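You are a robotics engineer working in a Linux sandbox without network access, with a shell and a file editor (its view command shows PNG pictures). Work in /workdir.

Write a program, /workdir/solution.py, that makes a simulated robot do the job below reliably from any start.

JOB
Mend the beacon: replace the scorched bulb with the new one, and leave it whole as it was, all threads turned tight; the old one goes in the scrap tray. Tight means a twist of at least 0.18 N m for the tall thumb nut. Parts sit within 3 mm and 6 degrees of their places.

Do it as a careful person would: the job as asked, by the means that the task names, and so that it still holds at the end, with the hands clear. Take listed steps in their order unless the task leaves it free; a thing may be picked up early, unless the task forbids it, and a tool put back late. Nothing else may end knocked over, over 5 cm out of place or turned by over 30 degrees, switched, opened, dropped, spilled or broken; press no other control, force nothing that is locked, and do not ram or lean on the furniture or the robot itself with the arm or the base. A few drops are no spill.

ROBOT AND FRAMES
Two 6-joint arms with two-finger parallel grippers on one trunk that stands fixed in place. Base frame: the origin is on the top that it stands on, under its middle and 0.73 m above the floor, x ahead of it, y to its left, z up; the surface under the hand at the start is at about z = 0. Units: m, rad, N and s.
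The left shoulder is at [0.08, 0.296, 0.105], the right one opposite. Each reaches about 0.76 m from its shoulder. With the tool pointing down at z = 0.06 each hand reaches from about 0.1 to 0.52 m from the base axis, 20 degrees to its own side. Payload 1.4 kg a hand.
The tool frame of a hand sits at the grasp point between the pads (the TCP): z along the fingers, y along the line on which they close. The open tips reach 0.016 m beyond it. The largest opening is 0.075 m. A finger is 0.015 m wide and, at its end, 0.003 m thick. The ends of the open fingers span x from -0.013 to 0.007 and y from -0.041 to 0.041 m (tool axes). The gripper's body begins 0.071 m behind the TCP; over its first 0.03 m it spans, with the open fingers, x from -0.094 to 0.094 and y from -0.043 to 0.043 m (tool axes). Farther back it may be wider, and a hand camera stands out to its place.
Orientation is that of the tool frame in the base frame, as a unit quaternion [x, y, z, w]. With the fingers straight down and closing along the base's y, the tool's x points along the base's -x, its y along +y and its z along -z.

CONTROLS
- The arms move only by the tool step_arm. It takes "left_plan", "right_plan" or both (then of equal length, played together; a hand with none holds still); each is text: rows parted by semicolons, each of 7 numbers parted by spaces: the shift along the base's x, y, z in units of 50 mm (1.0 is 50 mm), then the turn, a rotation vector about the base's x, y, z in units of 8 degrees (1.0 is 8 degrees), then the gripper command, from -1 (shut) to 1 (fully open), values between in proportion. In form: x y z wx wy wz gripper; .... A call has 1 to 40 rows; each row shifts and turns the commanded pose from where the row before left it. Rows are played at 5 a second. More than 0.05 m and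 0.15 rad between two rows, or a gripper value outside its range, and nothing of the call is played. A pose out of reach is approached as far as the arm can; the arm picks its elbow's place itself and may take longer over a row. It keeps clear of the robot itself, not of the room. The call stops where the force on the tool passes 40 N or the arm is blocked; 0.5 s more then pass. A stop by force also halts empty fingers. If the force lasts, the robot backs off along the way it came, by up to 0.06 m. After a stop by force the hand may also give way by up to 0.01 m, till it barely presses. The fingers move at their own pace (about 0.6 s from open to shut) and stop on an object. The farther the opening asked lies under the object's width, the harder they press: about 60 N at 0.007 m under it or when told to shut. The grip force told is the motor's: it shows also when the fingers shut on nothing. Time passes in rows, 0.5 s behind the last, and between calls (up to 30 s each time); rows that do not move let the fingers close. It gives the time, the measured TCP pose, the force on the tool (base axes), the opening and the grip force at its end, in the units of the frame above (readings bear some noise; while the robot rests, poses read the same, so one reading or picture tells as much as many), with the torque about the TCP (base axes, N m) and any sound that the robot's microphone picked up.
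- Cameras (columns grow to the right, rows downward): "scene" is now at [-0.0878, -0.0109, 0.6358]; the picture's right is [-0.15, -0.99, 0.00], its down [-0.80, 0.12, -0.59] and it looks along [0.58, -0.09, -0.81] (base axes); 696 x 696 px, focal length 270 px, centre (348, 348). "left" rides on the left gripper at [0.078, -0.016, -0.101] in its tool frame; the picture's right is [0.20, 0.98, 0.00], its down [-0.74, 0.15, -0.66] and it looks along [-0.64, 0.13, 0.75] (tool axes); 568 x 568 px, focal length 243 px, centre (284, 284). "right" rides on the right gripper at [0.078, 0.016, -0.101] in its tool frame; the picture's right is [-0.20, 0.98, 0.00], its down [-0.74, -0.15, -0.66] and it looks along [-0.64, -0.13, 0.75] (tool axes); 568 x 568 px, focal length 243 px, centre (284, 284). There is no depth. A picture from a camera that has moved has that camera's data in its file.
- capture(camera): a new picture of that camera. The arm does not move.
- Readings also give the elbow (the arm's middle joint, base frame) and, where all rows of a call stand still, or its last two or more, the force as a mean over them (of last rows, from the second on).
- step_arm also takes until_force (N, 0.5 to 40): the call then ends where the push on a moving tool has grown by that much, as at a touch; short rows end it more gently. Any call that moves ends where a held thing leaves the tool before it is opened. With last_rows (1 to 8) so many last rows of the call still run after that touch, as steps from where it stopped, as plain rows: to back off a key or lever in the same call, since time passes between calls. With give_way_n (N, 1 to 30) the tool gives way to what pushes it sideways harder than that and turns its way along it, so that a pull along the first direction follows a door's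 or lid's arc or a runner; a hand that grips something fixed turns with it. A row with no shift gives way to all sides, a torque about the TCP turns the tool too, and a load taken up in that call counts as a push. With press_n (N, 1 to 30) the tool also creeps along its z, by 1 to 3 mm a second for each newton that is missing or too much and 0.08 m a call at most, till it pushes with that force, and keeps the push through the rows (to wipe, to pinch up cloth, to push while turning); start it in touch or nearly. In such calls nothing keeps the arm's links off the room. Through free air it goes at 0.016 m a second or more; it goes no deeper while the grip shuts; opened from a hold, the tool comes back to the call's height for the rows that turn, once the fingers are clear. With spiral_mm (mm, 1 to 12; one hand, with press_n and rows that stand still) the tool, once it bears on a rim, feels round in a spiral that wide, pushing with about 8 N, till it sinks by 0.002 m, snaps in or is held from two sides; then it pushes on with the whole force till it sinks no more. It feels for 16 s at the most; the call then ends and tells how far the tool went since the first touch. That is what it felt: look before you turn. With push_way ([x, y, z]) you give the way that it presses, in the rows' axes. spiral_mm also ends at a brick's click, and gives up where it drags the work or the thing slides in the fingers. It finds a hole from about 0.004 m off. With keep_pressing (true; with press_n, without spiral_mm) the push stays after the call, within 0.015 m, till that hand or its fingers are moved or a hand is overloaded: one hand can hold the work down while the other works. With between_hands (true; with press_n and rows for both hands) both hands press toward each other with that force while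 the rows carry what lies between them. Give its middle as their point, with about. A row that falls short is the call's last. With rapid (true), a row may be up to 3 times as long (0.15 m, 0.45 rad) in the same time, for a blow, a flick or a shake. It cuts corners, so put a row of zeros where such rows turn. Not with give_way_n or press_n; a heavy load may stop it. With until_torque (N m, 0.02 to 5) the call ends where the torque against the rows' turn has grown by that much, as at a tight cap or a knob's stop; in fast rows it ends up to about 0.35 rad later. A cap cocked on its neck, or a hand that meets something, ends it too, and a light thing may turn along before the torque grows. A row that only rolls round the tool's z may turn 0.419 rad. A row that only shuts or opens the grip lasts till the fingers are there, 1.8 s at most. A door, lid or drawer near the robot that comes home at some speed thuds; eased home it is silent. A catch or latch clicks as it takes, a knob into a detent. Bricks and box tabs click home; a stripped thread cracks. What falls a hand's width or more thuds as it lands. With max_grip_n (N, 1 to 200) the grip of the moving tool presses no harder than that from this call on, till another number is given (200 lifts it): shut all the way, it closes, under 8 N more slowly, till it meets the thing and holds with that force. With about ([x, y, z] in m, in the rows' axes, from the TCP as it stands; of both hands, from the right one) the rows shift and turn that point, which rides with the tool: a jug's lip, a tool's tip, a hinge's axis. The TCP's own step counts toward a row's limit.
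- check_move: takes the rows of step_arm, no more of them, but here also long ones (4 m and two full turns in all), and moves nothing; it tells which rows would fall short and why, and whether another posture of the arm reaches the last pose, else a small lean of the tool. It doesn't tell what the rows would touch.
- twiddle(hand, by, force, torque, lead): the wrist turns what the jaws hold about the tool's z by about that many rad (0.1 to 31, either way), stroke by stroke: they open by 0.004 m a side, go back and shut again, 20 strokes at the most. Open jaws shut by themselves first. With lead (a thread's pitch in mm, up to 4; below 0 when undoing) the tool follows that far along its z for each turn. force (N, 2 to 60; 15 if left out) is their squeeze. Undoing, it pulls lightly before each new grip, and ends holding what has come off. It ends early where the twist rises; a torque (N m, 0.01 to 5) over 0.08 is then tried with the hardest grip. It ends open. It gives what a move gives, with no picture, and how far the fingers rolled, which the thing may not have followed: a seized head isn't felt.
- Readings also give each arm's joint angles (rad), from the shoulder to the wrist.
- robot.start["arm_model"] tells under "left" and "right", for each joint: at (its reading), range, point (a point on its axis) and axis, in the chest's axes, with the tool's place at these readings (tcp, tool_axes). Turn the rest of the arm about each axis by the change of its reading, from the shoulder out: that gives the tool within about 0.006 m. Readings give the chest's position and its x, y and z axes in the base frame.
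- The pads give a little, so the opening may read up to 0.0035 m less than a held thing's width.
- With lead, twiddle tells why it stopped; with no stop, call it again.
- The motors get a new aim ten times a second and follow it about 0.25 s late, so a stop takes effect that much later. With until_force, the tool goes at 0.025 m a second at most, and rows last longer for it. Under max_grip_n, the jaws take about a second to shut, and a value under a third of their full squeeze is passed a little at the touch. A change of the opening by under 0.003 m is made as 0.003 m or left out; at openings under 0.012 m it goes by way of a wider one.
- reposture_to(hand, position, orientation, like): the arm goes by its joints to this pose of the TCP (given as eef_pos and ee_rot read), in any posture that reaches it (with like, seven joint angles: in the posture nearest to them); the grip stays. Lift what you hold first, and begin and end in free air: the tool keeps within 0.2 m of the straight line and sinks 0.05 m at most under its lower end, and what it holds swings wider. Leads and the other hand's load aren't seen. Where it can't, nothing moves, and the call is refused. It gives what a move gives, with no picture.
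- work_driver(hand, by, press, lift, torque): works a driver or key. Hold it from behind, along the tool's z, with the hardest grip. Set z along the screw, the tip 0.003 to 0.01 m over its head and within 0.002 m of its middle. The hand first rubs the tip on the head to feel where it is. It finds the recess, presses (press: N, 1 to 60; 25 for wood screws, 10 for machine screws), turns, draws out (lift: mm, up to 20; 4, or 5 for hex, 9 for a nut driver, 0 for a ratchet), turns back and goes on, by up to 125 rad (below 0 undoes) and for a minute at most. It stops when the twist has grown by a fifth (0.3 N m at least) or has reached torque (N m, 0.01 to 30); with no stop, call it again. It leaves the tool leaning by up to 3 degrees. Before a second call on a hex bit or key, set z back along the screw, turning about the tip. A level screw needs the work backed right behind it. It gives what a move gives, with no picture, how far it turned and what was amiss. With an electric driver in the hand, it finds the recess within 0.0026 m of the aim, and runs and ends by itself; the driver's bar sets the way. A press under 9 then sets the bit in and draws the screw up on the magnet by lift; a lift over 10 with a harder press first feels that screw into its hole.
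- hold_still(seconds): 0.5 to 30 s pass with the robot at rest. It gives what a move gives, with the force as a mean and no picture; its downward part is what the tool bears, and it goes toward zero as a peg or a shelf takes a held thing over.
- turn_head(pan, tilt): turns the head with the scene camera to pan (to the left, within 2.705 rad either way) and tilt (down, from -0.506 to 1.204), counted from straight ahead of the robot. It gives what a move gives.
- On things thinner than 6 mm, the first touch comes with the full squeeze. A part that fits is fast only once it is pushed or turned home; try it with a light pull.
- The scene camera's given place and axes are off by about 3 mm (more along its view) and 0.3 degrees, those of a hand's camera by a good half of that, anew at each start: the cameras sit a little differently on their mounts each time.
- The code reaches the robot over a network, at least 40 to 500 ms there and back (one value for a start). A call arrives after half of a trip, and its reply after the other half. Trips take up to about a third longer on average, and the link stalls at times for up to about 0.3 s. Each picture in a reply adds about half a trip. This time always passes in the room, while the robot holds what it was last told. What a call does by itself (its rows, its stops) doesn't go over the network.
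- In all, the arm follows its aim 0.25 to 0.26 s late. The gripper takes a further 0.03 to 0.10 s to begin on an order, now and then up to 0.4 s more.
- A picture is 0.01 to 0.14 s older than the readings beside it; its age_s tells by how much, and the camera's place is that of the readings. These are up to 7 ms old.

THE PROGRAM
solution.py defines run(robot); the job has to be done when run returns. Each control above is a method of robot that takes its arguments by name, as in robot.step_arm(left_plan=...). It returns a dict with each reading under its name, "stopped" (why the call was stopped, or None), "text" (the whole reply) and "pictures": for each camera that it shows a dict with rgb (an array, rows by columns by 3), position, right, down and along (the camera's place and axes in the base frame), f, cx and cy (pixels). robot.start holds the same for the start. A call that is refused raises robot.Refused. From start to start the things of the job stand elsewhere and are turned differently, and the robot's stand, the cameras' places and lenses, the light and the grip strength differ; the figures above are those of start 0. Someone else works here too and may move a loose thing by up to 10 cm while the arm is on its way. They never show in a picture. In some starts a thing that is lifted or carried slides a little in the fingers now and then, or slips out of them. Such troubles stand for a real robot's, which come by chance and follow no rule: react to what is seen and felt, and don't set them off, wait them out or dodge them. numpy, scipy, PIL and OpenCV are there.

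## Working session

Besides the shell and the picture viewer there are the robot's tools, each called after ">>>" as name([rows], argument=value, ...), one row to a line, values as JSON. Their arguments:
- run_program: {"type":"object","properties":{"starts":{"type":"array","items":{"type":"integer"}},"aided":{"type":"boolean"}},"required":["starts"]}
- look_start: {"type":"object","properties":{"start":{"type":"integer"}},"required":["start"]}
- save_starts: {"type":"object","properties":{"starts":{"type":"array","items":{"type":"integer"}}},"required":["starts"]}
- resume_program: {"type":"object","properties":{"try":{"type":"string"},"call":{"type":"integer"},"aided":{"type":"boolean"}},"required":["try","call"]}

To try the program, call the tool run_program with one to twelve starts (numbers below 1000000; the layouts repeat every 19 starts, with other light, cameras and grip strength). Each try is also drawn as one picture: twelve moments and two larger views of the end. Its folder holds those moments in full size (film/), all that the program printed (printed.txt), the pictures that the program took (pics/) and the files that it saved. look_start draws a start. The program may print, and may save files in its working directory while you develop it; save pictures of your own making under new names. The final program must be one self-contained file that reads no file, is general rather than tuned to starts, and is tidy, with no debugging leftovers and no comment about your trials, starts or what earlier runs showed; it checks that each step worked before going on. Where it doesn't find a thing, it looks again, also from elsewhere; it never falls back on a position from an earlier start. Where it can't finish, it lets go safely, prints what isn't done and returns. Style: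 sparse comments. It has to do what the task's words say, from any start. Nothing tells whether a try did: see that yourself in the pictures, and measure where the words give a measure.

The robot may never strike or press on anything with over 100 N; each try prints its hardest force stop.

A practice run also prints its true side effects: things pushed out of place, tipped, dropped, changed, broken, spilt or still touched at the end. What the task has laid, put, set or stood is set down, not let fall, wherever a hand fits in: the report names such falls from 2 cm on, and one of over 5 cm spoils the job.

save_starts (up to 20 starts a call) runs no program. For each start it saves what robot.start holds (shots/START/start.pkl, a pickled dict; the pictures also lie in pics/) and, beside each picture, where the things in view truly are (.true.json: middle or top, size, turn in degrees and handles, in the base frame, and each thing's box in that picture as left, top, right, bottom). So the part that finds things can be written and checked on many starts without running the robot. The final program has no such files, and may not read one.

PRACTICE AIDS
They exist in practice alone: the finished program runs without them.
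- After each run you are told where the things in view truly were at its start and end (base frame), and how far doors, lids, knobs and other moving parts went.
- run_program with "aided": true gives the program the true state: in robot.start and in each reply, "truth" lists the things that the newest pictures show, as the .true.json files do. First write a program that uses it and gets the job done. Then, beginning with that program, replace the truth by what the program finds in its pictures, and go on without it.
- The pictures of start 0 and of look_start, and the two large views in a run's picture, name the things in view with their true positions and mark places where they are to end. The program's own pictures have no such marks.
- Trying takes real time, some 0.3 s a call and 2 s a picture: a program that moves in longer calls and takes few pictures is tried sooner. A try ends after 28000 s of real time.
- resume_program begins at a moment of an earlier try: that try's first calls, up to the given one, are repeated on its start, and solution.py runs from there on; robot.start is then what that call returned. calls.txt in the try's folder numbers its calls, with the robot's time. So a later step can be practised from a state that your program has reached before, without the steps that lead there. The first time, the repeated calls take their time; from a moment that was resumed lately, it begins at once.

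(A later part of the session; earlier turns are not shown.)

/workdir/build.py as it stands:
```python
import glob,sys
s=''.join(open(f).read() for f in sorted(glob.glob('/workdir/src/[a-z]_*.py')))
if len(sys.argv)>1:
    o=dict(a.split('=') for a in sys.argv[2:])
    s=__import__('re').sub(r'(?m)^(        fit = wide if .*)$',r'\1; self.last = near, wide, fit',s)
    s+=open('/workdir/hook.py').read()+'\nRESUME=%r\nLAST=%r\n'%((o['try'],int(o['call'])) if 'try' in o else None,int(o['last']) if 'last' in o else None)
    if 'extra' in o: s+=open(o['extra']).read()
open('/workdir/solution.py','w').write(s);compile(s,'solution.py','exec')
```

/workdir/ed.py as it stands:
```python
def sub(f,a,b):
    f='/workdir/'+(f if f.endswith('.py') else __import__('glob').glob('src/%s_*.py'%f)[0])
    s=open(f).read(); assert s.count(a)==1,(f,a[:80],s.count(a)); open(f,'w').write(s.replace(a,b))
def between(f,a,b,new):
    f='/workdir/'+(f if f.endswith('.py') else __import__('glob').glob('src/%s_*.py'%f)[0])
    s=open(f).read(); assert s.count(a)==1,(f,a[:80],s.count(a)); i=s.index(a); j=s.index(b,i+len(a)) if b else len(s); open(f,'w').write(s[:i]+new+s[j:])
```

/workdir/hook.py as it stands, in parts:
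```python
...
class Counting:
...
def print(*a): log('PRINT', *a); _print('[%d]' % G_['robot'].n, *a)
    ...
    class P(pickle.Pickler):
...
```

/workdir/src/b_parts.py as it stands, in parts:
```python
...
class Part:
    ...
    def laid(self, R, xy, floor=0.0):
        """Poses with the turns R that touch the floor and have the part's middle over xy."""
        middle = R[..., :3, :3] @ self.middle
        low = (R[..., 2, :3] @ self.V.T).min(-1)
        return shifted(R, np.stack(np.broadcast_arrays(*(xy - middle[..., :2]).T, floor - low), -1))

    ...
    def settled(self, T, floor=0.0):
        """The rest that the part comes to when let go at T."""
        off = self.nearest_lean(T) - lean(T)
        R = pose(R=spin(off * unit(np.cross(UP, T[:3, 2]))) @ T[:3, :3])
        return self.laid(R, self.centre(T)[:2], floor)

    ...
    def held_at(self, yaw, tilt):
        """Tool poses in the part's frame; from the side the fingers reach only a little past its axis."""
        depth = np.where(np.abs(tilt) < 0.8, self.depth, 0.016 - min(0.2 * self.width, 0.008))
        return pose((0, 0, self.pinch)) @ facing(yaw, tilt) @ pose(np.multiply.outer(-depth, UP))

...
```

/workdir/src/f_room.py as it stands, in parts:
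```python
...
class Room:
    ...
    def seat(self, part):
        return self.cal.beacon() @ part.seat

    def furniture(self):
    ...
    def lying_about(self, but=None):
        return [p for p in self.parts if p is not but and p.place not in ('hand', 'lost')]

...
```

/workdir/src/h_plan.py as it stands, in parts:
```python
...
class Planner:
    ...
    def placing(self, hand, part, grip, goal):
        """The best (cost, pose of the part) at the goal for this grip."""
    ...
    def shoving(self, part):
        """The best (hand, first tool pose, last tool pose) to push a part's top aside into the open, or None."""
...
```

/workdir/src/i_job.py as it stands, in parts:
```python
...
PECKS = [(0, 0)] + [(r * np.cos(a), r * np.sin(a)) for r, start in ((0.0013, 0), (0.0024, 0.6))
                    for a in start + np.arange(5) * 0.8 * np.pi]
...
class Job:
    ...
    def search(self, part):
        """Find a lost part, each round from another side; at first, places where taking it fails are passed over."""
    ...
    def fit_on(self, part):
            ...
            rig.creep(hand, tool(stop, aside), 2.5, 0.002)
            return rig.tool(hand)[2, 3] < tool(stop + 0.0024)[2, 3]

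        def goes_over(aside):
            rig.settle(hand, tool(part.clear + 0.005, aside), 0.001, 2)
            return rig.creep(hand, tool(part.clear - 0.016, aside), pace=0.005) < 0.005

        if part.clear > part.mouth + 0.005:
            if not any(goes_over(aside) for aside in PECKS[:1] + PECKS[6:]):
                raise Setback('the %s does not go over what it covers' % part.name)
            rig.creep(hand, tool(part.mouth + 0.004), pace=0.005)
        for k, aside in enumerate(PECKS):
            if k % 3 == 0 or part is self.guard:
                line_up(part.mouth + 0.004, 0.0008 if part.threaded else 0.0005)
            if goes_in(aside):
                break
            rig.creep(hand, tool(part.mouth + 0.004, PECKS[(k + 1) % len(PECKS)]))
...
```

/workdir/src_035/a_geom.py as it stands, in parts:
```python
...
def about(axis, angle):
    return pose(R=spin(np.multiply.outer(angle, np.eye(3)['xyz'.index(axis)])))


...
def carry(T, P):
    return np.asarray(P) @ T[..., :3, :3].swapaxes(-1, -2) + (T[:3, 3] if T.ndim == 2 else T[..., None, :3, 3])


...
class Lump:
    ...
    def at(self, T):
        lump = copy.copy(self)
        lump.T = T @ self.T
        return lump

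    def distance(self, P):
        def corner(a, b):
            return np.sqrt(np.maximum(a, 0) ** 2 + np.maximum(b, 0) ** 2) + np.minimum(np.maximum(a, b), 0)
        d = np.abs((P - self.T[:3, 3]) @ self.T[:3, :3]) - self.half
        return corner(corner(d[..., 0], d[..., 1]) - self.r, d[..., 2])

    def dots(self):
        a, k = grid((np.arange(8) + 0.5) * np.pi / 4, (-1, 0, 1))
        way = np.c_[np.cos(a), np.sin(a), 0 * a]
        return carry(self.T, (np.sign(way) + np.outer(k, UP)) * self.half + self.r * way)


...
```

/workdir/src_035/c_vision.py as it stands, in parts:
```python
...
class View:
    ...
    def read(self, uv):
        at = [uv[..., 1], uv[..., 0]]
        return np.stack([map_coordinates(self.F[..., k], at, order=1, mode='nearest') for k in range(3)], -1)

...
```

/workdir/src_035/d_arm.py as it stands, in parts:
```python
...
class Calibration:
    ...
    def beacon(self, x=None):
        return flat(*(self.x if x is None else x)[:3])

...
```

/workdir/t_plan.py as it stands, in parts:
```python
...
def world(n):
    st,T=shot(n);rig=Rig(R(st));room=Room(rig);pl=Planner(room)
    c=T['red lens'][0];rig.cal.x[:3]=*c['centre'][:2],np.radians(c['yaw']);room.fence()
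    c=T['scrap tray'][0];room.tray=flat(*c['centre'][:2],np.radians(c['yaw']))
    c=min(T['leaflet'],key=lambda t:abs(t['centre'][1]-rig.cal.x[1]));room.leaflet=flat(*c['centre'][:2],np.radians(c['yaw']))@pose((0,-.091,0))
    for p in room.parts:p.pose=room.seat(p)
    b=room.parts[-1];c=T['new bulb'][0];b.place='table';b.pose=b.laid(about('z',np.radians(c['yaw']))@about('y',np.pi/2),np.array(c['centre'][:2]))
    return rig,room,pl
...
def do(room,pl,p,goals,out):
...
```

>>> run_program(starts=[1001,1017,117,119,121,131], aided=true)

```text
start 1001: the program ran to its end; ended at 1249 s after 440 calls; force stops 0; side effects: none; picture: runs/037_start1001/film.png
truly, at the start (base frame, m): red lens middle [0.24, 0.01, 0.055], turned -90.0 degrees; wire guard middle [0.24, 0.01, 0.067], turned -90.0 degrees; new bulb middle [0.294, 0.186, 0.01], turned 130.0 degrees; tall thumb nut middle [0.24, 0.074, 0.049], turned -90.0 degrees; tall thumb nut middle [0.24, -0.054, 0.049], turned -90.0 degrees; scrap tray inside top [0.35, -0.19, 0.004], turned -90.0 degrees; standby battery middle [0.34, 0.405, 0.029], turned -90.0 degrees; scrap tray middle [0.35, -0.19, 0.013], turned -90.0 degrees; standby battery middle [0.34, 0.465, 0.029], turned -90.0 degrees; red clamp bar middle [0.225, 0.425, 0.005], turned -90.0 degrees; leaflet middle [0.521, 0.015, 0.133], turned -91.0 degrees; clear fuse cover middle [0.135, 0.43, 0.015], turned -90.0 degrees; brass thumb nut middle [0.135, 0.53, 0.009], turned 90.0 degrees; brass thumb nut middle [0.135, 0.59, 0.009], turned 90.0 degrees; leaflet middle [0.529, 0.7, 0.133], turned -90.0 degrees
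truly, at the end (base frame, m): red lens middle [0.24, 0.01, 0.055], turned -90.0 degrees; wire guard middle [0.239, 0.011, 0.067], turned -90.0 degrees; tall thumb nut middle [0.24, 0.074, 0.049], turned 155.0 degrees; tall thumb nut middle [0.24, -0.054, 0.049], turned -67.0 degrees; scorched bulb middle [0.358, -0.19, 0.024], turned -45.0 degrees; scrap tray inside top [0.35, -0.19, 0.004], turned -90.0 degrees; standby battery middle [0.34, 0.405, 0.029], turned -90.0 degrees; red clamp bar middle [0.225, 0.425, 0.005], turned -90.0 degrees; clear fuse cover middle [0.135, 0.43, 0.015], turned -90.0 degrees; scrap tray middle [0.35, -0.19, 0.013], turned -90.0 degrees; standby battery middle [0.34, 0.465, 0.029], turned -90.0 degrees; brass thumb nut middle [0.135, 0.53, 0.009], turned 90.0 degrees; brass thumb nut middle [0.135, 0.59, 0.009], turned 90.0 degrees; leaflet middle [0.521, 0.015, 0.133], turned -91.0 degrees
[0 0] == 0 find the things
[5 7] == 1 stand the new bulb up
[57 137] == 2 take off the thumb nut
[85 255] == 3 take off the thumb nut
[125 396] == 4 take off the guard
[143 448] == 5 take off the lens
[161 496] == 6 take off the diffuser
[179 537] == 7 put the scorched bulb in the tray
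[199 581] == 8 fit the new bulb
[226 646] == 9 fit the diffuser
[229] bring the diffuser to the seat: the diffuser is no longer there
[268 738] == 10 fit the lens
[294 797] == 11 fit the guard
[325 897] == 12 fit and tighten a thumb nut
[382 1069] == 13 fit and tighten a thumb nut
[439 1243] == 14 withdraw the hands
[440 1249] done

start 1017: the program ran to its end; ended at 1228 s after 434 calls; force stops 0; side effects: none; picture: runs/037_start1017/film.png
truly, at the start (base frame, m): red lens middle [0.24, 0.01, 0.055], turned -90.0 degrees; wire guard middle [0.24, 0.01, 0.067], turned -90.0 degrees; new bulb middle [0.137, -0.07, 0.01], turned 115.0 degrees; tall thumb nut middle [0.24, 0.074, 0.049], turned -90.0 degrees; tall thumb nut middle [0.24, -0.054, 0.049], turned -90.0 degrees; scrap tray inside top [0.35, -0.19, 0.004], turned -90.0 degrees; standby battery middle [0.34, 0.405, 0.029], turned -90.0 degrees; scrap tray middle [0.35, -0.19, 0.013], turned -90.0 degrees; standby battery middle [0.34, 0.465, 0.029], turned -90.0 degrees; red clamp bar middle [0.225, 0.425, 0.005], turned -90.0 degrees; leaflet middle [0.516, -0.042, 0.133], turned -88.0 degrees; clear fuse cover middle [0.135, 0.43, 0.015], turned -90.0 degrees; brass thumb nut middle [0.135, 0.53, 0.009], turned 90.0 degrees; brass thumb nut middle [0.135, 0.59, 0.009], turned 90.0 degrees; leaflet middle [0.529, 0.7, 0.133], turned -90.0 degrees
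truly, at the end (base frame, m): red lens middle [0.24, 0.01, 0.055], turned -90.0 degrees; wire guard middle [0.239, 0.011, 0.067], turned -90.0 degrees; tall thumb nut middle [0.24, 0.074, 0.049], turned 173.0 degrees; tall thumb nut middle [0.24, -0.054, 0.049], turned -60.0 degrees; scorched bulb middle [0.356, -0.187, 0.024], turned -40.0 degrees; scrap tray inside top [0.35, -0.19, 0.004], turned -90.0 degrees; standby battery middle [0.34, 0.405, 0.029], turned -90.0 degrees; red clamp bar middle [0.225, 0.425, 0.005], turned -90.0 degrees; scrap tray middle [0.35, -0.19, 0.013], turned -90.0 degrees; clear fuse cover middle [0.135, 0.43, 0.015], turned -90.0 degrees; standby battery middle [0.34, 0.465, 0.029], turned -90.0 degrees; brass thumb nut middle [0.135, 0.53, 0.009], turned 90.0 degrees; brass thumb nut middle [0.135, 0.59, 0.009], turned 90.0 degrees; leaflet middle [0.516, -0.042, 0.133], turned -88.0 degrees
[0 0] == 0 find the things
[5 7] == 1 stand the new bulb up
[36] bring the new bulb to the table: the right arm would come too near the robot
[43] bring the new bulb to the table: the new bulb has moved
[50] bring the new bulb to the table: the new bulb has moved
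[91 208] == 2 take off the thumb nut
[119 327] == 3 take off the thumb nut
[148 450] == 4 take off the guard
[168 508] == 5 take off the lens
[186 555] == 6 take off the diffuser
[204 595] == 7 put the scorched bulb in the tray
[222 633] == 8 fit the new bulb
[249 698] == 9 fit the diffuser
[275 756] == 10 fit the lens
[300 814] == 11 fit the guard
[324 883] == 12 fit and tighten a thumb nut
[380 1058] == 13 fit and tighten a thumb nut
[433 1221] == 14 withdraw the hands
[434 1227] done

start 117: the program ran to its end; ended at 1325 s after 420 calls; force stops 0; side effects: none; picture: runs/037_start117/film.png
truly, at the start (base frame, m): red lens middle [0.163, 0.106, 0.055], turned -45.0 degrees; wire guard middle [0.163, 0.106, 0.067], turned -45.0 degrees; new bulb middle [0.29, 0.156, 0.01], turned 176.0 degrees; tall thumb nut middle [0.117, 0.151, 0.049], turned -45.0 degrees; tall thumb nut middle [0.208, 0.061, 0.049], turned -45.0 degrees; scrap tray inside top [0.382, 0.042, 0.004], turned -45.0 degrees; leaflet middle [0.391, 0.27, 0.133], turned -47.0 degrees; scrap tray middle [0.382, 0.042, 0.013], turned -45.0 degrees; standby battery middle [-0.046, 0.456, 0.029], turned -45.0 degrees
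truly, at the end (base frame, m): red lens middle [0.163, 0.106, 0.055], turned -45.0 degrees; wire guard middle [0.162, 0.106, 0.067], turned -45.0 degrees; tall thumb nut middle [0.117, 0.151, 0.049], turned -73.0 degrees; tall thumb nut middle [0.208, 0.061, 0.049], turned -33.0 degrees; scorched bulb middle [0.387, 0.043, 0.024], turned -38.0 degrees; scrap tray inside top [0.382, 0.042, 0.004], turned -45.0 degrees; leaflet middle [0.391, 0.27, 0.133], turned -47.0 degrees; standby battery middle [-0.046, 0.456, 0.029], turned -45.0 degrees; scrap tray middle [0.382, 0.042, 0.013], turned -45.0 degrees; standby battery middle [-0.088, 0.499, 0.029], turned -45.0 degrees; red clamp bar middle [-0.141, 0.389, 0.005], turned -45.0 degrees
[0 0] == 0 find the things
[5 6] == 1 stand the new bulb up
[71 192] == 2 take off the thumb nut
[100 323] == 3 take off the thumb nut
[130 478] == 4 take off the guard
[148 534] == 5 take off the lens
[165 583] == 6 take off the diffuser
[183 627] == 7 put the scorched bulb in the tray
[200 665] == 8 fit the new bulb
[224 723] == 9 fit the diffuser
[248 780] == 10 fit the lens
[279 863] == 11 fit the guard
[304 941] == 12 fit and tighten a thumb nut
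[365 1150] == 13 fit and tighten a thumb nut
[419 1320] == 14 withdraw the hands
[420 1325] done

start 119: the program ran to its end; ended at 1348 s after 448 calls; force stops 0; side effects: none; picture: runs/037_start119/film.png
truly, at the start (base frame, m): red lens middle [0.34, 0.01, 0.055], turned -90.0 degrees; wire guard middle [0.34, 0.01, 0.067], turned -90.0 degrees; new bulb middle [0.169, 0.005, 0.01], turned 11.0 degrees; tall thumb nut middle [0.34, 0.074, 0.049], turned -90.0 degrees; tall thumb nut middle [0.34, -0.054, 0.049], turned -90.0 degrees; scrap tray inside top [0.45, -0.19, 0.004], turned -90.0 degrees; standby battery middle [0.44, 0.405, 0.029], turned -90.0 degrees; scrap tray middle [0.45, -0.19, 0.013], turned -90.0 degrees; red clamp bar middle [0.325, 0.425, 0.005], turned -90.0 degrees; standby battery middle [0.44, 0.465, 0.029], turned -90.0 degrees; clear fuse cover middle [0.235, 0.43, 0.015], turned -90.0 degrees; brass thumb nut middle [0.235, 0.53, 0.009], turned 90.0 degrees; leaflet middle [0.626, 0.041, 0.133], turned -91.0 degrees
truly, at the end (base frame, m): red lens middle [0.34, 0.011, 0.055], turned -81.0 degrees; wire guard middle [0.34, 0.011, 0.067], turned -90.0 degrees; tall thumb nut middle [0.34, 0.074, 0.049], turned 101.0 degrees; tall thumb nut middle [0.34, -0.054, 0.049], turned -58.0 degrees; scorched bulb middle [0.441, -0.191, 0.024], turned -13.0 degrees; scrap tray inside top [0.45, -0.19, 0.004], turned -90.0 degrees; clear fuse cover middle [0.235, 0.43, 0.015], turned -90.0 degrees; red clamp bar middle [0.325, 0.425, 0.005], turned -90.0 degrees; standby battery middle [0.44, 0.405, 0.029], turned -90.0 degrees; brass thumb nut middle [0.235, 0.53, 0.009], turned 90.0 degrees;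 scrap tray middle [0.45, -0.19, 0.013], turned -90.0 degrees; standby battery middle [0.44, 0.465, 0.029], turned -90.0 degrees
[0 0] == 0 find the things
[5 7] == 1 stand the new bulb up
[67 172] == 2 take off the thumb nut
[97 311] == 3 take off the thumb nut
[128 451] == 4 take off the guard
[145 496] == 5 take off the lens
[162 542] == 6 take off the diffuser
[179 578] == 7 put the scorched bulb in the tray
[197 619] == 8 fit the new bulb
[228 698] == 9 fit the diffuser
[257 766] == 10 fit the lens
[297 872] == 11 fit the guard
[326 968] == 12 fit and tighten a thumb nut
[381 1145] == 13 fit and tighten a thumb nut
[447 1343] == 14 withdraw the hands
[448 1348] done

start 121: the program ran to its end; ended at 1317 s after 420 calls; force stops 0; side effects: none; picture: runs/037_start121/film.png
truly, at the start (base frame, m): red lens middle [0.24, -0.04, 0.055], turned -90.0 degrees; wire guard middle [0.24, -0.04, 0.067], turned -90.0 degrees; new bulb middle [0.111, -0.016, 0.01], turned -155.0 degrees; tall thumb nut middle [0.24, 0.024, 0.049], turned -90.0 degrees; tall thumb nut middle [0.24, -0.104, 0.049], turned -90.0 degrees; scrap tray inside top [0.35, -0.24, 0.004], turned -90.0 degrees; scrap tray middle [0.35, -0.24, 0.013], turned -90.0 degrees; standby battery middle [0.34, 0.355, 0.029], turned -90.0 degrees; standby battery middle [0.34, 0.415, 0.029], turned -90.0 degrees; red clamp bar middle [0.225, 0.375, 0.005], turned -90.0 degrees; brass thumb nut middle [0.135, 0.48, 0.009], turned 90.0 degrees; leaflet middle [0.459, 0.06, 0.133], turned -85.0 degrees; brass thumb nut middle [0.135, 0.54, 0.009], turned 90.0 degrees; leaflet middle [0.529, 0.65, 0.133], turned -90.0 degrees
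truly, at the end (base frame, m): red lens middle [0.24, -0.04, 0.055], turned -90.0 degrees; wire guard middle [0.24, -0.04, 0.067], turned -90.0 degrees; tall thumb nut middle [0.24, 0.024, 0.049], turned 108.0 degrees; tall thumb nut middle [0.24, -0.104, 0.049], turned 104.0 degrees; scorched bulb middle [0.353, -0.245, 0.024], turned -30.0 degrees; scrap tray inside top [0.35, -0.24, 0.004], turned -90.0 degrees; standby battery middle [0.34, 0.355, 0.029], turned -90.0 degrees; red clamp bar middle [0.225, 0.375, 0.005], turned -90.0 degrees; scrap tray middle [0.35, -0.24, 0.013], turned -90.0 degrees; clear fuse cover middle [0.135, 0.38, 0.015], turned -90.0 degrees; standby battery middle [0.34, 0.415, 0.029], turned -90.0 degrees; brass thumb nut middle [0.135, 0.48, 0.009], turned 90.0 degrees; brass thumb nut middle [0.135, 0.54, 0.009], turned 90.0 degrees; leaflet middle [0.459, 0.06, 0.133], turned -85.0 degrees
[0 0] == 0 find the things
[5 7] == 1 stand the new bulb up
[65 169] == 2 take off the thumb nut
[99 328] == 3 take off the thumb nut
[129 455] == 4 take off the guard
[147 507] == 5 take off the lens
[164 554] == 6 take off the diffuser
[182 597] == 7 put the scorched bulb in the tray
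[199 635] == 8 fit the new bulb
[226 705] == 9 fit the diffuser
[248 755] == 10 fit the lens
[275 822] == 11 fit the guard
[304 922] == 12 fit and tighten a thumb nut
[362 1113] == 13 fit and tighten a thumb nut
[419 1313] == 14 withdraw the hands
[420 1317] done

start 131: the program ran to its end; ended at 1495 s after 474 calls; force stops 0; side effects: none; picture: runs/037_start131/film.png
truly, at the start (base frame, m): red lens middle [0.34, -0.04, 0.055], turned -90.0 degrees; wire guard middle [0.34, -0.04, 0.067], turned -90.0 degrees; new bulb middle [0.432, -0.029, 0.01], turned 85.0 degrees; tall thumb nut middle [0.34, 0.024, 0.049], turned -90.0 degrees; tall thumb nut middle [0.34, -0.104, 0.049], turned -90.0 degrees; scrap tray inside top [0.45, -0.24, 0.004], turned -90.0 degrees; standby battery middle [0.44, 0.355, 0.029], turned -90.0 degrees; scrap tray middle [0.45, -0.24, 0.013], turned -90.0 degrees; red clamp bar middle [0.325, 0.375, 0.005], turned -90.0 degrees; standby battery middle [0.44, 0.415, 0.029], turned -90.0 degrees; clear fuse cover middle [0.235, 0.38, 0.015], turned -90.0 degrees; brass thumb nut middle [0.235, 0.54, 0.009], turned 90.0 degrees; leaflet middle [0.617, -0.049, 0.133], turned -91.0 degrees; leaflet middle [0.629, 0.65, 0.133], turned -90.0 degrees
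truly, at the end (base frame, m): red lens middle [0.34, -0.04, 0.055], turned -92.0 degrees; wire guard middle [0.339, -0.039, 0.067], turned -90.0 degrees; tall thumb nut middle [0.34, 0.024, 0.049], turned -96.0 degrees; tall thumb nut middle [0.34, -0.104, 0.049], turned 6.0 degrees; scorched bulb middle [0.458, -0.245, 0.024], turned -22.0 degrees; scrap tray inside top [0.45, -0.24, 0.004], turned -90.0 degrees; clear fuse cover middle [0.235, 0.38, 0.015], turned -90.0 degrees; red clamp bar middle [0.325, 0.375, 0.005], turned -90.0 degrees; brass thumb nut middle [0.235, 0.48, 0.009], turned 90.0 degrees; standby battery middle [0.44, 0.355, 0.029], turned -90.0 degrees; standby battery middle [0.44, 0.415, 0.029], turned -90.0 degrees; scrap tray middle [0.45, -0.24, 0.013], turned -90.0 degrees; brass thumb nut middle [0.235, 0.54, 0.009], turned 90.0 degrees
[0 0] == 0 find the things
[5 7] == 1 stand the new bulb up
[82 228] == 2 take off the thumb nut
[111 364] == 3 take off the thumb nut
[146 526] == 4 take off the guard
[163 576] == 5 take off the lens
[180 627] == 6 take off the diffuser
[198 674] == 7 put the scorched bulb in the tray
[215 712] == 8 fit the new bulb
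[245 790] == 9 fit the diffuser
[267 843] == 10 fit the lens
[271] bring the lens to the seat: the lens is no longer there
[312 951] == 11 fit the guard
[352 1091] == 12 fit and tighten a thumb nut
[412 1295] == 13 fit and tighten a thumb nut
[473 1491] == 14 withdraw the hands
[474 1495] done
```

```bash
cd /workdir; for s in 1001 1017 131; do echo == $s; awk '/== 11 /,/== 12 /' runs/037_start$s/trace.txt | grep -v 'relax\|anchor\|beacon\|jaws' | cut -c1-150; done; grep -h 'in_hand guard.*WIDE' runs/037*/trace.txt | cut -c1-150
```

```text
== 1001
[294 797] == 11 fit the guard
[294 797] travel left (0.336,0.259,0.094 h69 t14)
[294 797] travel right home
[298 806]    refind guard (258 0.73 162) (259 0.74 162)  off [-0.2 -0.2 -0.3  0.1 -0.  -0. ] True err [ 1.   2.1 -0.2] tilt 0/0
[300 814]    creep () [ 0.2  0.3 -1.2 -0.   0.1  0. ] [-1.9, 0.3, -1.6]
[301 818]    creep () [-0.7  0.3 -2.6 -0.1  0.2  0. ] [-1.0, -0.2, -1.5]
[303 821] travel left (0.239,0.011,0.149 h-45 t14)
[305 825]    in_hand guard (294 0.77 186) (298 0.78 189)  off [ 0.2 -0.2  0.2 -0.2 -0.2 -0.1] False err [ 0.1 -0.5  0.4] tilt 0/0
[308 840]    settle [-2.   1.4 -0.8  0.2  0.  -0.2]
[309 843]    creep () [-1.   0.   1.5 -0.1 -0.1  0.3] [0.1, -1.1, -1.3]
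[310 845]    creep () [ 0.5 -1.   1.1 -0.  -0.1  0.2] [-0.3, 1.0, -1.9]
[312 852]    settle [-0.8  0.7  0.4 -0.2 -0.  -0. ]
[313 852]    in_hand guard (223 0.74 145) (225 0.75 147)  off [-0.  -0.3  0.3 -0.1 -0.  -0.1] False err [-0.2  0.2 -0.1] tilt 0/1
[315 866]    settle [ 1.1 -0.7  1.4 -0.   0.  -0.3]
[316 866]    in_hand guard (231 0.80 157) (235 0.82 159)  off [-0.1 -0.5  0.3 -0.2  0.  -0.2] False err [-0.4 -0.6 -0.1] tilt 0/1
[318 881]    settle [-1.   1.  -0.4  0.3 -0.1  0.3]
[319 881]    in_hand guard (232 0.77 153) (233 0.78 153)  off [-0.1 -0.4  0.3 -0.1  0.1 -0.2] False err [-0.1 -0.3  0.8] tilt 0/1
[320 889]    creep (2, 0.002) [-1.7  0.2 -2.4  0.8  0.2  0.1] [1.8, -2.0, 1.3]
[321 892]    creep (2.5, 0.002) [-0.8  0.9  0.1  0.5  0.4 -0. ] [-0.7, 0.5, 1.8]
[325 897]    seated guard (194 0.72 113) (194 0.72 113)  off [ 0.4  0.5 -1.6  0.2 -0.3 -0.6] [ 0.4  0.5 -1.6  0.2 -0.3 -0.6] err [ 1.1 -1.1  0.3] tilt
[325 897] == 12 fit and tighten a thumb nut
== 1017
[300 814] == 11 fit the guard
[300 814] travel left (0.357,0.259,0.093 h44 t15)
[300 814] travel right home
[304 823]    refind guard (240 0.68 138) (238 0.68 139)  off [-0.3 -0.  -0.1 -0.2 -0.  -0.4] True err [ 1.2  1.7 -0.3] tilt 0/0
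[306 831]    creep () [ 0.8 -1.1  1.1 -0.1  0.1 -0.1] [-1.9, 0.1, -0.8]
[307 835]    creep () [ 0.5 -0.9  1.1 -0.1  0.1 -0.2] [-1.2, 1.0, -0.5]
[309 839] travel left (0.240,0.010,0.152 h-45 t14)
[311 843]    in_hand guard (280 0.73 170) (289 0.74 173)  off [ 0.4  0.2  0.8  0.  -0.3  0.1] False err [ 0.7 -1.3  0.4] tilt 1/1
[313 854]    settle [ 0.6  0.3 -0.6  0.3  0.  -0. ]
[314 857]    creep () [ 1.5 -0.1 -0.3  0.4  0.1 -0.1] [-2.6, 3.4, -2.8]
[315 859]    creep () [ 0.1 -1.  -0.8  0.3  0.2 -0. ] [1.6, -2.5, 1.9]
[317 867]    settle [ 1.2 -0.1  1.3 -0.1 -0.2  0.2]
[318 867]    in_hand guard (205 0.69 132) (206 0.69 133)  off [ 0.3  0.1  0.7 -0.1 -0.   0.1] False err [ 1.1 -1.5  0.4] tilt 0/1
[319 876]    creep (2, 0.002) [-0.1  1.2 -3.2  0.3  0.5 -0.1] [-0.5, -1.8, 0.4]
[320 878]    creep (2.5, 0.002) [-1.4  0.8  0.4  0.1  0.1 -0.3] [1.1, -2.5, 2.9]
[324 883]    seated guard (207 0.76 119) (209 0.77 120)  off [-0.8 -0.2 -0.3  0.2 -0.  -0.5] [-0.8 -0.2 -0.3  0.2 -0.  -0.5] err [ 1.9 -2.1  0.3] tilt
[324 883] == 12 fit and tighten a thumb nut
== 131
[312 951] == 11 fit the guard
[312 951] travel left (0.337,0.182,0.094 h3 t14)
[315 958]    refind guard (252 0.74 154) (253 0.75 154)  off [ 0.2 -0.2 -0.3  0.1 -0.2 -0. ] True err [ 0.5  1.3 -0.2] tilt 0/0
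[317 965]    creep () [-0.2  0.2  0.5 -0.1 -0.  -0.1] [-1.5, 0.9, -1.7]
[318 969]    creep () [-1.3  0.3  0.9 -0.1  0.1 -0.2] [-0.9, 0.4, 0.0]
[320 973] travel left (0.340,-0.038,0.152 h-45 t14)
[322 977]    in_hand guard (293 0.79 179) (296 0.80 180)  off [-0.2 -0.1  0.8  0.   0.2 -0.2] False err [0.8 0.2 0.9] tilt 0/1
[325 992]    settle [ 0.1  0.4 -0.1 -0.1  0.   0.1]
[326 995]    creep () [-0.1 -0.4 15.5 -1.2 -1.  -0. ] [0.9, -0.6, 4.3]
[327 1000]    settle [ 0.3 -0.5  0.5 -0.1  0.2  0. ]
[328 1003]    creep () [-0.7 -0.6 12.7 -1.3 -0.6  0. ] [1.8, -3.4, 5.2]
[330 1011]    settle [-0.3  0.3 -0.2  0.1 -0.1 -0.2]
[331 1014]    creep () [-0.  -0.1 12.7 -0.9 -1.4 -0. ] [1.9, -2.7, 6.6]
[333 1023]    settle [-0.6  0.5 -1.7  0.3  0.1  0.2]
[334 1026]    creep () [-1.3 -0.9 14.6 -1.3 -1.1 -0.3] [-1.5, 0.6, 3.9]
[335 1030]    settle [ 0.2 -0.7 -1.2 -0.  -0.  -0.2]
[336 1033]    creep () [ 0.5 -0.2 -0.6 -0.2  0.2 -0.1] [3.9, -4.4, 2.7]
[337 1036]    creep () [ 0.5 -0.  -1.1 -0.1  0.   0.1] [2.0, -2.2, 0.1]
[339 1044]    settle [ 0.1 -0.2 -0.6  0.2  0.   0.2]
[340 1044]    in_hand guard (225 0.76 146) (224 0.76 149)  off [-0.8 -0.7  1.3 -0.1  0.8 -0.4] False err [0.5 0.7 0.5] tilt 1/1
[342 1058]    settle [-1.  -0.6  0.1  0.1  0.2 -0.2]
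[343 1058]    in_hand guard (219 0.74 145) (222 0.76 149)  off [-0.8 -0.7  1.4 -0.1  0.8 -0.3] False err [ 0.7 -0.1  0.6] tilt 0/0
[345 1073]    settle [ 1.1 -1.1 -1.1 -0.2 -0.  -0. ]
[346 1073]    in_hand guard (229 0.82 153) (229 0.83 155)  off [-0.8 -0.6  1.3 -0.2  0.8 -0.3] False err [1.2 0.4 1.1] tilt 0/0
[347 1083]    creep (2, 0.002) [-1.6  0.8 -2.8  0.4  0.5  0. ] [-2.5, 3.6, -2.3]
[348 1086]    creep (2.5, 0.002) [-0.8  1.7  0.3  0.3  0.1 -0.1] [1.5, -1.8, 2.4]
[352 1091]    seated guard (172 0.67 103) (178 0.69 110)  off [ 0.4  0.2 -0.5  0.4 -0.4 -0.4] [ 0.4  0.2 -0.5  0.4 -0.4 -0.4] err [ 2.5 -0.8  0.3] til
[352 1091] == 12 fit and tighten a thumb nut
[159 485]    in_hand guard (109 0.29 9) (254 0.68 126) WIDE off [ 0.3  0.1 -0.3 -0.  -0.2  0.2] True err [1.1 1.6 0.6] tilt 1/1
```

```bash
cd /workdir && cat > t_over.py <<'EOF'
import glob,re
for name in ('guard','lens','diffuser'):
  for pat in ('026','029','032','037'):
    out=[]
    for f in sorted(glob.glob('runs/%s_*/trace.txt'%pat)):
        s=open(f).read(); m=re.search(r'== \d+ fit the %s(.*?)\] == '%name,s,re.S)
        if not m: continue
        L=m.group(1).split('\n'); i=[k for k,l in enumerate(L) if 'settle' in l]
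        if not i: continue
        zs=[]
        for k in range(i[0],len(L)):
            if 'in_hand' in L[k] or 'creep (2' in L[k]: break
            g=re.search(r'creep \(\) \[([^\]]*)\]',L[k])
            if g and float(g.group(1).split()[2])>5: zs.append(round(float(g.group(1).split()[2])))
        out.append('%d%s/%d'%(len(zs),zs or '',sum('creep (2, ' in l for l in L) if name=='guard' else sum('creep (2.5' in l for l in L)))
    print(name,pat,*out)
EOF
python t_over.py; sed -n '/def glide/,/def jaws/p;/def settle/,/^$/p;/def creep/,/^$/p' src/e_rig.py | awk '!s[$0]++'; grep -B6 -A3 'in_hand guard.*WIDE' runs/037_start1017/trace.txt | cut -c1-150
```

```text
guard 026 0/1 0/2 1[8]/1 0/1 0/1 0/1 0/1 1[30]/4 0/4 0/2
guard 029 1[5]/4 0/1 0/2 0/1 1[28]/2 0/1 0/1 0/1 0/1 0/1 0/1 0/1
guard 032 0/1 0/1 0/1 0/1 2[11, 15]/1 0/1 0/1 0/1 0/1
guard 037 0/1 0/1 0/1 0/1 0/1 4[16, 13, 13, 15]/1
lens 026 0/11 0/3 0/4 0/1 0/2 0/1 0/5 0/2 0/1 0/1
lens 029 0/1 0/1 0/2 0/1 0/1 0/1 0/1 0/7 0/1 0/1 0/2 0/1
lens 032 0/1 0/1 0/7 0/2 0/2 0/2 0/1 0/4 0/1
lens 037 0/1 0/1 0/2 0/5 0/1 0/2
diffuser 026 0/1 0/1 0/1 0/1 0/1 0/13 0/1 0/1 0/1 0/2
diffuser 029 0/1 0/1 0/1 0/1 0/1 0/1 0/1 0/1 0/1 0/1 0/1 0/1
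diffuser 032 0/1 0/5 0/1 0/1 0/1 0/1 0/1 0/1 0/1 0/1
diffuser 037 0/1 0/1 0/1 0/1 0/1 0/1
    def glide(self, hand, T, pace=0.02):
        rows = self.rows(hand, self.line(hand, T), pace)
        self.play(hand, rows + rows[-1:])

    def pushing(self, hand, q, force):
        """The command that makes the soft joints push down at q with that force."""
        return q - self.chain[hand].forward(q)[1][2] * force / STIFFNESS
    def creep(self, hand, T, force=0.0, pace=0.003):
        """Go slowly to T, shaking the joints out of their friction; returns how far above T the tool stays."""
        qs = self.line(hand, T)
        rows = self.rows(hand, list(qs[:-1]) + [self.pushing(hand, qs[-1], force)], pace)
        rows += rows[-1:] * 5
        size = np.minimum(1, np.arange(len(rows))[::-1] / 2)
        self.play(hand, [(q + (-1) ** i * size[i] * SHAKE, w) for i, (q, w) in enumerate(rows)])
        return self.tool(hand)[2, 3] - T[2, 3]
    def settle(self, hand, T, within=0.0005, tries=3):
        """Come to rest exactly at T by a fading shake, leading the joints by what they still lack."""
        for gain in (1, 0.6, 0.6, 0.6)[:tries]:
            qs = self.line(hand, T)
            rows = self.rows(hand, qs, 0.01)
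            self.play(hand, rows + [(rows[-1][0] + a * SHAKE, rows[-1][1]) for a in FADE])
            miss = gap(self.tool(hand), T)
            if norm(miss[:2]) < within and abs(miss[2]) < 2.4 * within and norm(miss[3:]) < 20 * within:
                break
            self.lead[hand] = np.clip(self.lead[hand] + gain * (qs[-1] - self.q(hand)), -0.035, 0.035)
    def jaws(self, hand, opening, force=200):
[154 469]    creep () [ 1.2 -0.8  1.3 -0.   0.3 -0.1] [3.5, -4.4, 2.5]
[155 474]    creep () [ 0.5 -0.9  0.9  0.2  0.2 -0.1] [3.7, -5.2, 2.0]
[156 476]    jaws [0.0, 50.0] 0.0573 46.1
[157 481]    creep () [ 1.3 -0.5 -1.6  0.4  0.3 -0.1] [2.2, -1.9, 1.1]
[157 481] travel left (0.360,0.260,0.095 h44 t8)
[159 485]    beacon left False (0 0.00 0) [0. 0. 0. 0. 0. 0.]
[159 485]    in_hand guard (109 0.29 9) (254 0.68 126) WIDE off [ 0.3  0.1 -0.3 -0.  -0.2  0.2] True err [1.1 1.6 0.6] tilt 1/1
[159 485] travel left (0.359,0.260,0.101 h44 t8)
[161 492]    beacon left False (0 0.00 0) [0. 0. 0. 0. 0. 0.]
[161 492]    in_hand guard (262 0.70 130) (262 0.70 131)  off [ 0.  0. -0.  0. -0. -0.] False err [1.4 1.5 1.3] tilt 0/0
```

```bash
cd /workdir && cat > /tmp/p4.py <<'EOF'
from ed import *
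sub('i', "for aside in PECKS[:1] + PECKS[6:]):", "for aside in PECKS[:1] + PECKS):")
EOF
PYTHONPATH=. python /tmp/p4.py; cat > t_gl.py <<'EOF'
from t_plan import *
rng=np.random.default_rng(int(sys.argv[1]))
for it in range(int(sys.argv[2])):
    n=int(rng.integers(19)); rig,room,pl=world(n);P=room.parts;g=P[2];out=[]
    for p in [P[-1]]+P[:2]:
        c,G=pl.placing('left' if rng.random()<.5 else 'right',p,p.held_at(0.,p.tilt),'stand') if (setattr(p,'pose',room.seat(p)) or True) else 0
        p.pose=p.settled(G);p.place='table'
    B=rig.cal.beacon()
    while True:
        xy=carry(B,np.r_[rng.uniform(-.28,.28),rng.uniform(-.13,.13),0])[:2]
        T=g.laid(about('z',rng.uniform(0,6.3))@about('y',g.leans[1])@about('z',np.pi/2),xy)
        bulk=carry(T,np.vstack([b.dots() for b in g.bulk]))
        free=min(b.distance(bulk).min() for b in room.furniture()+[b.at(p.pose) for p in room.lying_about(g) for b in p.bulk])
        if free>0.002: break
    g.pose,g.place,g.untouched=T,'table',False
    for k in range(3):
        r=do(room,pl,g,['stand','lie'],out)
        if r!='lie': break
    if r is None: out.append('shove %s'%(pl.shoving(g) is not None))
    else: do(room,pl,g,['seat','between'],out)
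    print(n,xy.round(2),'free %.3f'%free,*out,sep=' | ',flush=True)
EOF
export OMP_NUM_THREADS=1; (timeout 500 python t_gl.py 1 14 > p_a.txt 2>&1 & timeout 500 python t_gl.py 2 14 > p_b.txt 2>&1; wait); cat p_a.txt p_b.txt | sed 's/guard>//g' | cut -c1-250
```

```text
8 | [ 0.19 -0.15] | free 0.016 | stand w42 r (0.18,-0.15 h164 t-39)0.0(0.35,-0.05 h41 t60)2.5 1s | seat w58 r (0.36,-0.04 h-4 t14)0.0(0.24,0.01 h135 t14)3.3 1s
9 | [ 0.18 -0.18] | free 0.017 | lie w42 l (0.19,-0.17 h-102 t36)0.1(0.21,0.22 h25 t24)1.8 3s | stand w42 l (0.21,0.21 h-155 t-33)1.1(0.20,0.21 h25 t56)3.1 1s | seat w58 l (0.22,0.22 h70 t14)0.0(0.24,0.01 h-135 t14)0.7 1s
13 | [0.34 0.02] | free 0.024 | lie w42 l (0.33,0.03 h-27 t11)0.0(0.34,0.25 h95 t-0)1.4 3s | stand w42 l (0.34,0.25 h-85 t-33)1.0(0.33,0.25 h43 t60)1.9 1s | seat w58 l (0.34,0.26 h88 t14)0.0(0.24,0.01 h-135 t14)0.7 1s
12 | [ 0.15 -0.17] | free 0.022 | stand w42 r (0.14,-0.16 h135 t-33)0.2(0.14,-0.14 h6 t60)2.8 1s | seat w58 r (0.16,-0.14 h141 t-0)0.0(0.24,0.01 h-45 t0)1.1 1s
14 | [0.18 0.29] | free 0.023 | guard FAIL ['stand', 'lie'] | shove True
6 | [ 0.22 -0.27] | free 0.031 | stand w42 r (0.22,-0.25 h93 t-39)0.3(0.24,-0.19 h-25 t60)1.8 1s | seat w58 r (0.26,-0.20 h20 t14)0.0(0.29,0.01 h45 t14)9.3 2s
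5 | [0.31 0.22] | free 0.035 | lie w42 l (0.30,0.22 h-28 t11)0.0(0.33,0.21 h36 t-0)0.4 2s | stand w42 l (0.33,0.21 h-144 t-43)0.0(0.36,0.22 h12 t56)0.8 1s | seat w58 l (0.38,0.22 h-33 t14)0.0(0.34,0.01 h-45 t14)9.3 2s
1 | [0.23 0.18] | free 0.034 | stand w42 l (0.23,0.19 h113 t-43)1.2(0.28,0.21 h33 t56)1.1 1s | seat w58 l (0.30,0.22 h-12 t14)0.0(0.29,0.01 h-45 t14)9.3 2s
13 | [0.24 0.25] | free 0.058 | lie w42 l (0.24,0.26 h-103 t11)0.0(0.31,0.18 h1 t-0)0.5 3s | stand w42 r (0.31,0.18 h-179 t-43)0.2(0.11,-0.11 h130 t56)2.4 1s | seat w58 r (0.10,-0.10 h-5 t14)0.0(0.24,0.01 h45 t14)0.3 1s
5 | [0.41 0.12] | free 0.015 | lie w42 l (0.40,0.12 h10 t11)0.0(0.33,0.21 h36 t0)0.4 2s | stand w42 l (0.33,0.21 h-144 t-43)0.0(0.36,0.22 h12 t56)0.8 1s | seat w58 l (0.38,0.22 h-33 t14)0.0(0.34,0.01 h-45 t14)9.3 2s
17 | [ 0.24 -0.23] | free 0.062 | lie w42 r (0.24,-0.25 h-95 t1)0.0(0.11,0.11 h33 t12)0.8 3s | stand w42 l (0.11,0.11 h33 t-43)0.0(0.36,0.19 h-21 t56)0.8 1s | seat w18 l (0.38,0.18 h69 t21)0.3(0.34,-0.04 h-90 t21)4.0 2s
2 | [ 0.21 -0.18] | free 0.032 | lie w42 r (0.22,-0.18 h-8 t1)0.0(0.13,0.13 h56 t12)1.2 3s | stand w42 l (0.13,0.13 h56 t-43)0.0(0.10,-0.08 h-84 t56)2.0 1s | seat w58 r (0.10,-0.10 h141 t14)0.0(0.24,0.01 h45 t14)0.3 1s
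0 | [ 0.31 -0.26] | free 0.007 | stand w42 r (0.30,-0.25 h130 t-39)2.3(0.11,-0.11 h130 t60)2.6 1s | seat w58 r (0.10,-0.10 h-5 t14)0.0(0.24,0.01 h45 t14)0.3 1s
11 | [ 0.28 -0.25] | free 0.047 | lie w42 r (0.28,-0.27 h90 t11)0.0(0.29,-0.20 h-29 t-0)0.7 3s | stand w42 r (0.29,-0.19 h151 t-43)0.0(0.25,-0.18 h61 t56)1.2 1s | seat w58 r (0.26,-0.16 h-74 t14)0.3(0.34,0.01 h45 t14)0.3 1s
15 | [0.23 0.16] | free 0.038 | stand w18 l (0.21,0.13 h-126 t-32)2.1(0.37,0.14 h25 t60)1.6 1s | seat w58 l (0.38,0.14 h-35 t21)0.0(0.29,-0.09 h-45 t21)9.3 2s
4 | [ 0.33 -0.07] | free 0.026 | lie w42 r (0.32,-0.08 h70 t11)0.0(0.23,-0.10 h-4 t-0)0.5 2s | stand w42 r (0.23,-0.10 h176 t-33)1.3(0.27,-0.08 h73 t60)1.3 1s | seat w58 r (0.28,-0.06 h-62 t14)0.3(0.16,0.11 h90 t14)0.3 1s
13 | [ 0.33 -0.09] | free 0.006 | lie w42 r (0.32,-0.10 h53 t23)0.5(0.21,-0.18 h-15 t12)1.5 4s | stand w42 l (0.21,-0.18 h165 t-39)0.4(0.33,0.25 h43 t56)1.7 1s | seat w58 l (0.34,0.26 h88 t14)0.0(0.24,0.01 h-135 t14)0.7 1s
2 | [ 0.33 -0.05] | free 0.002 | lie w42 l (0.31,-0.05 h-0 t11)0.0(0.31,0.18 h1 t-0)0.5 2s | stand w42 r (0.31,0.18 h-179 t-43)0.2(0.13,0.10 h108 t52)2.1 1s | seat w58 l (0.12,0.12 h-117 t14)0.0(0.24,0.01 h-45 t14)0.3 1s
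1 | [0.21 0.19] | free 0.032 | stand w42 l (0.20,0.19 h-142 t-33)0.0(0.12,0.12 h-14 t60)2.4 1s | seat w58 r (0.14,0.12 h31 t14)0.0(0.29,0.01 h45 t14)9.3 2s
13 | [0.23 0.23] | free 0.046 | lie w42 l (0.21,0.24 h-4 t-1)0.0(0.21,0.20 h20 t-12)1.7 2s | stand w42 l (0.21,0.20 h-160 t-39)0.1(0.33,0.25 h43 t56)1.7 1s | seat w58 l (0.34,0.26 h88 t14)0.0(0.24,0.01 h-135 t14)0.7 1s
11 | [ 0.27 -0.25] | free 0.043 | lie w42 r (0.26,-0.26 h69 t11)0.0(0.19,0.08 h-8 t-0)1.0 2s | stand w42 r (0.19,0.08 h172 t-43)0.0(0.16,0.06 h75 t56)1.0 1s | seat w58 l (0.16,0.08 h-150 t14)0.0(0.34,0.01 h-45 t14)0.3 1s
11 | [0.21 0.12] | free 0.027 | lie w42 l (0.22,0.11 h-61 t1)0.0(0.13,-0.09 h-55 t12)0.6 4s | stand w42 r (0.13,-0.09 h-55 t-43)0.0(0.25,-0.18 h61 t56)1.2 1s | seat w58 r (0.26,-0.16 h-74 t14)0.3(0.34,0.01 h45 t14)0.3 1s
9 | [0.16 0.21] | free 0.034 | lie w42 l (0.15,0.21 h-21 t-14)0.4(0.21,0.22 h25 t-24)2.1 1s | stand w42 l (0.21,0.21 h-155 t-33)1.1(0.20,0.21 h25 t56)3.1 1s | seat w58 l (0.22,0.22 h70 t14)0.0(0.24,0.01 h-135 t14)0.7 1s
2 | [0.26 0.17] | free 0.025 | lie w42 l (0.26,0.16 h-82 t1)0.0(0.34,0.25 h-85 t12)1.4 4s | stand w42 l (0.34,0.25 h-85 t-33)1.0(0.29,0.25 h42 t60)2.3 1s | seat w58 l (0.30,0.26 h87 t14)0.0(0.24,0.01 h-135 t14)0.7 1s
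13 | [0.18 0.24] | free 0.028 | stand w42 l (0.17,0.23 h-136 t-43)1.3(0.33,0.25 h43 t56)1.4 1s | seat w58 l (0.34,0.26 h88 t14)0.0(0.24,0.01 h-135 t14)0.7 1s
1 | [0.4  0.29] | free 0.016 | stand w42 l (0.39,0.28 h-118 t-33)1.5(0.12,0.12 h-14 t60)2.4 1s | seat w58 r (0.14,0.12 h31 t14)0.0(0.29,0.01 h45 t14)9.3 3s
9 | [ 0.13 -0.1 ] | free 0.003 | lie w18 l (0.10,-0.09 h-10 t11)1.4(0.19,0.21 h25 t-0)1.4 3s | stand w42 l (0.21,0.21 h-155 t-39)0.1(0.22,0.23 h33 t56)2.5 1s | seat w58 l (0.24,0.24 h78 t14)0.0(0.24,0.01 h-135 t14)0.7 1s
3 | [0.03 0.15] | free 0.012 | stand w42 l (0.02,0.16 h153 t-33)0.1(0.12,-0.10 h-82 t60)3.0 1s | seat w58 l (0.12,-0.12 h-37 t14)0.0(0.16,0.11 h-90 t14)0.3 1s
```

```bash
cd /workdir && python build.py dev extra=x_gdrop.py
```

```text
(no output)
```

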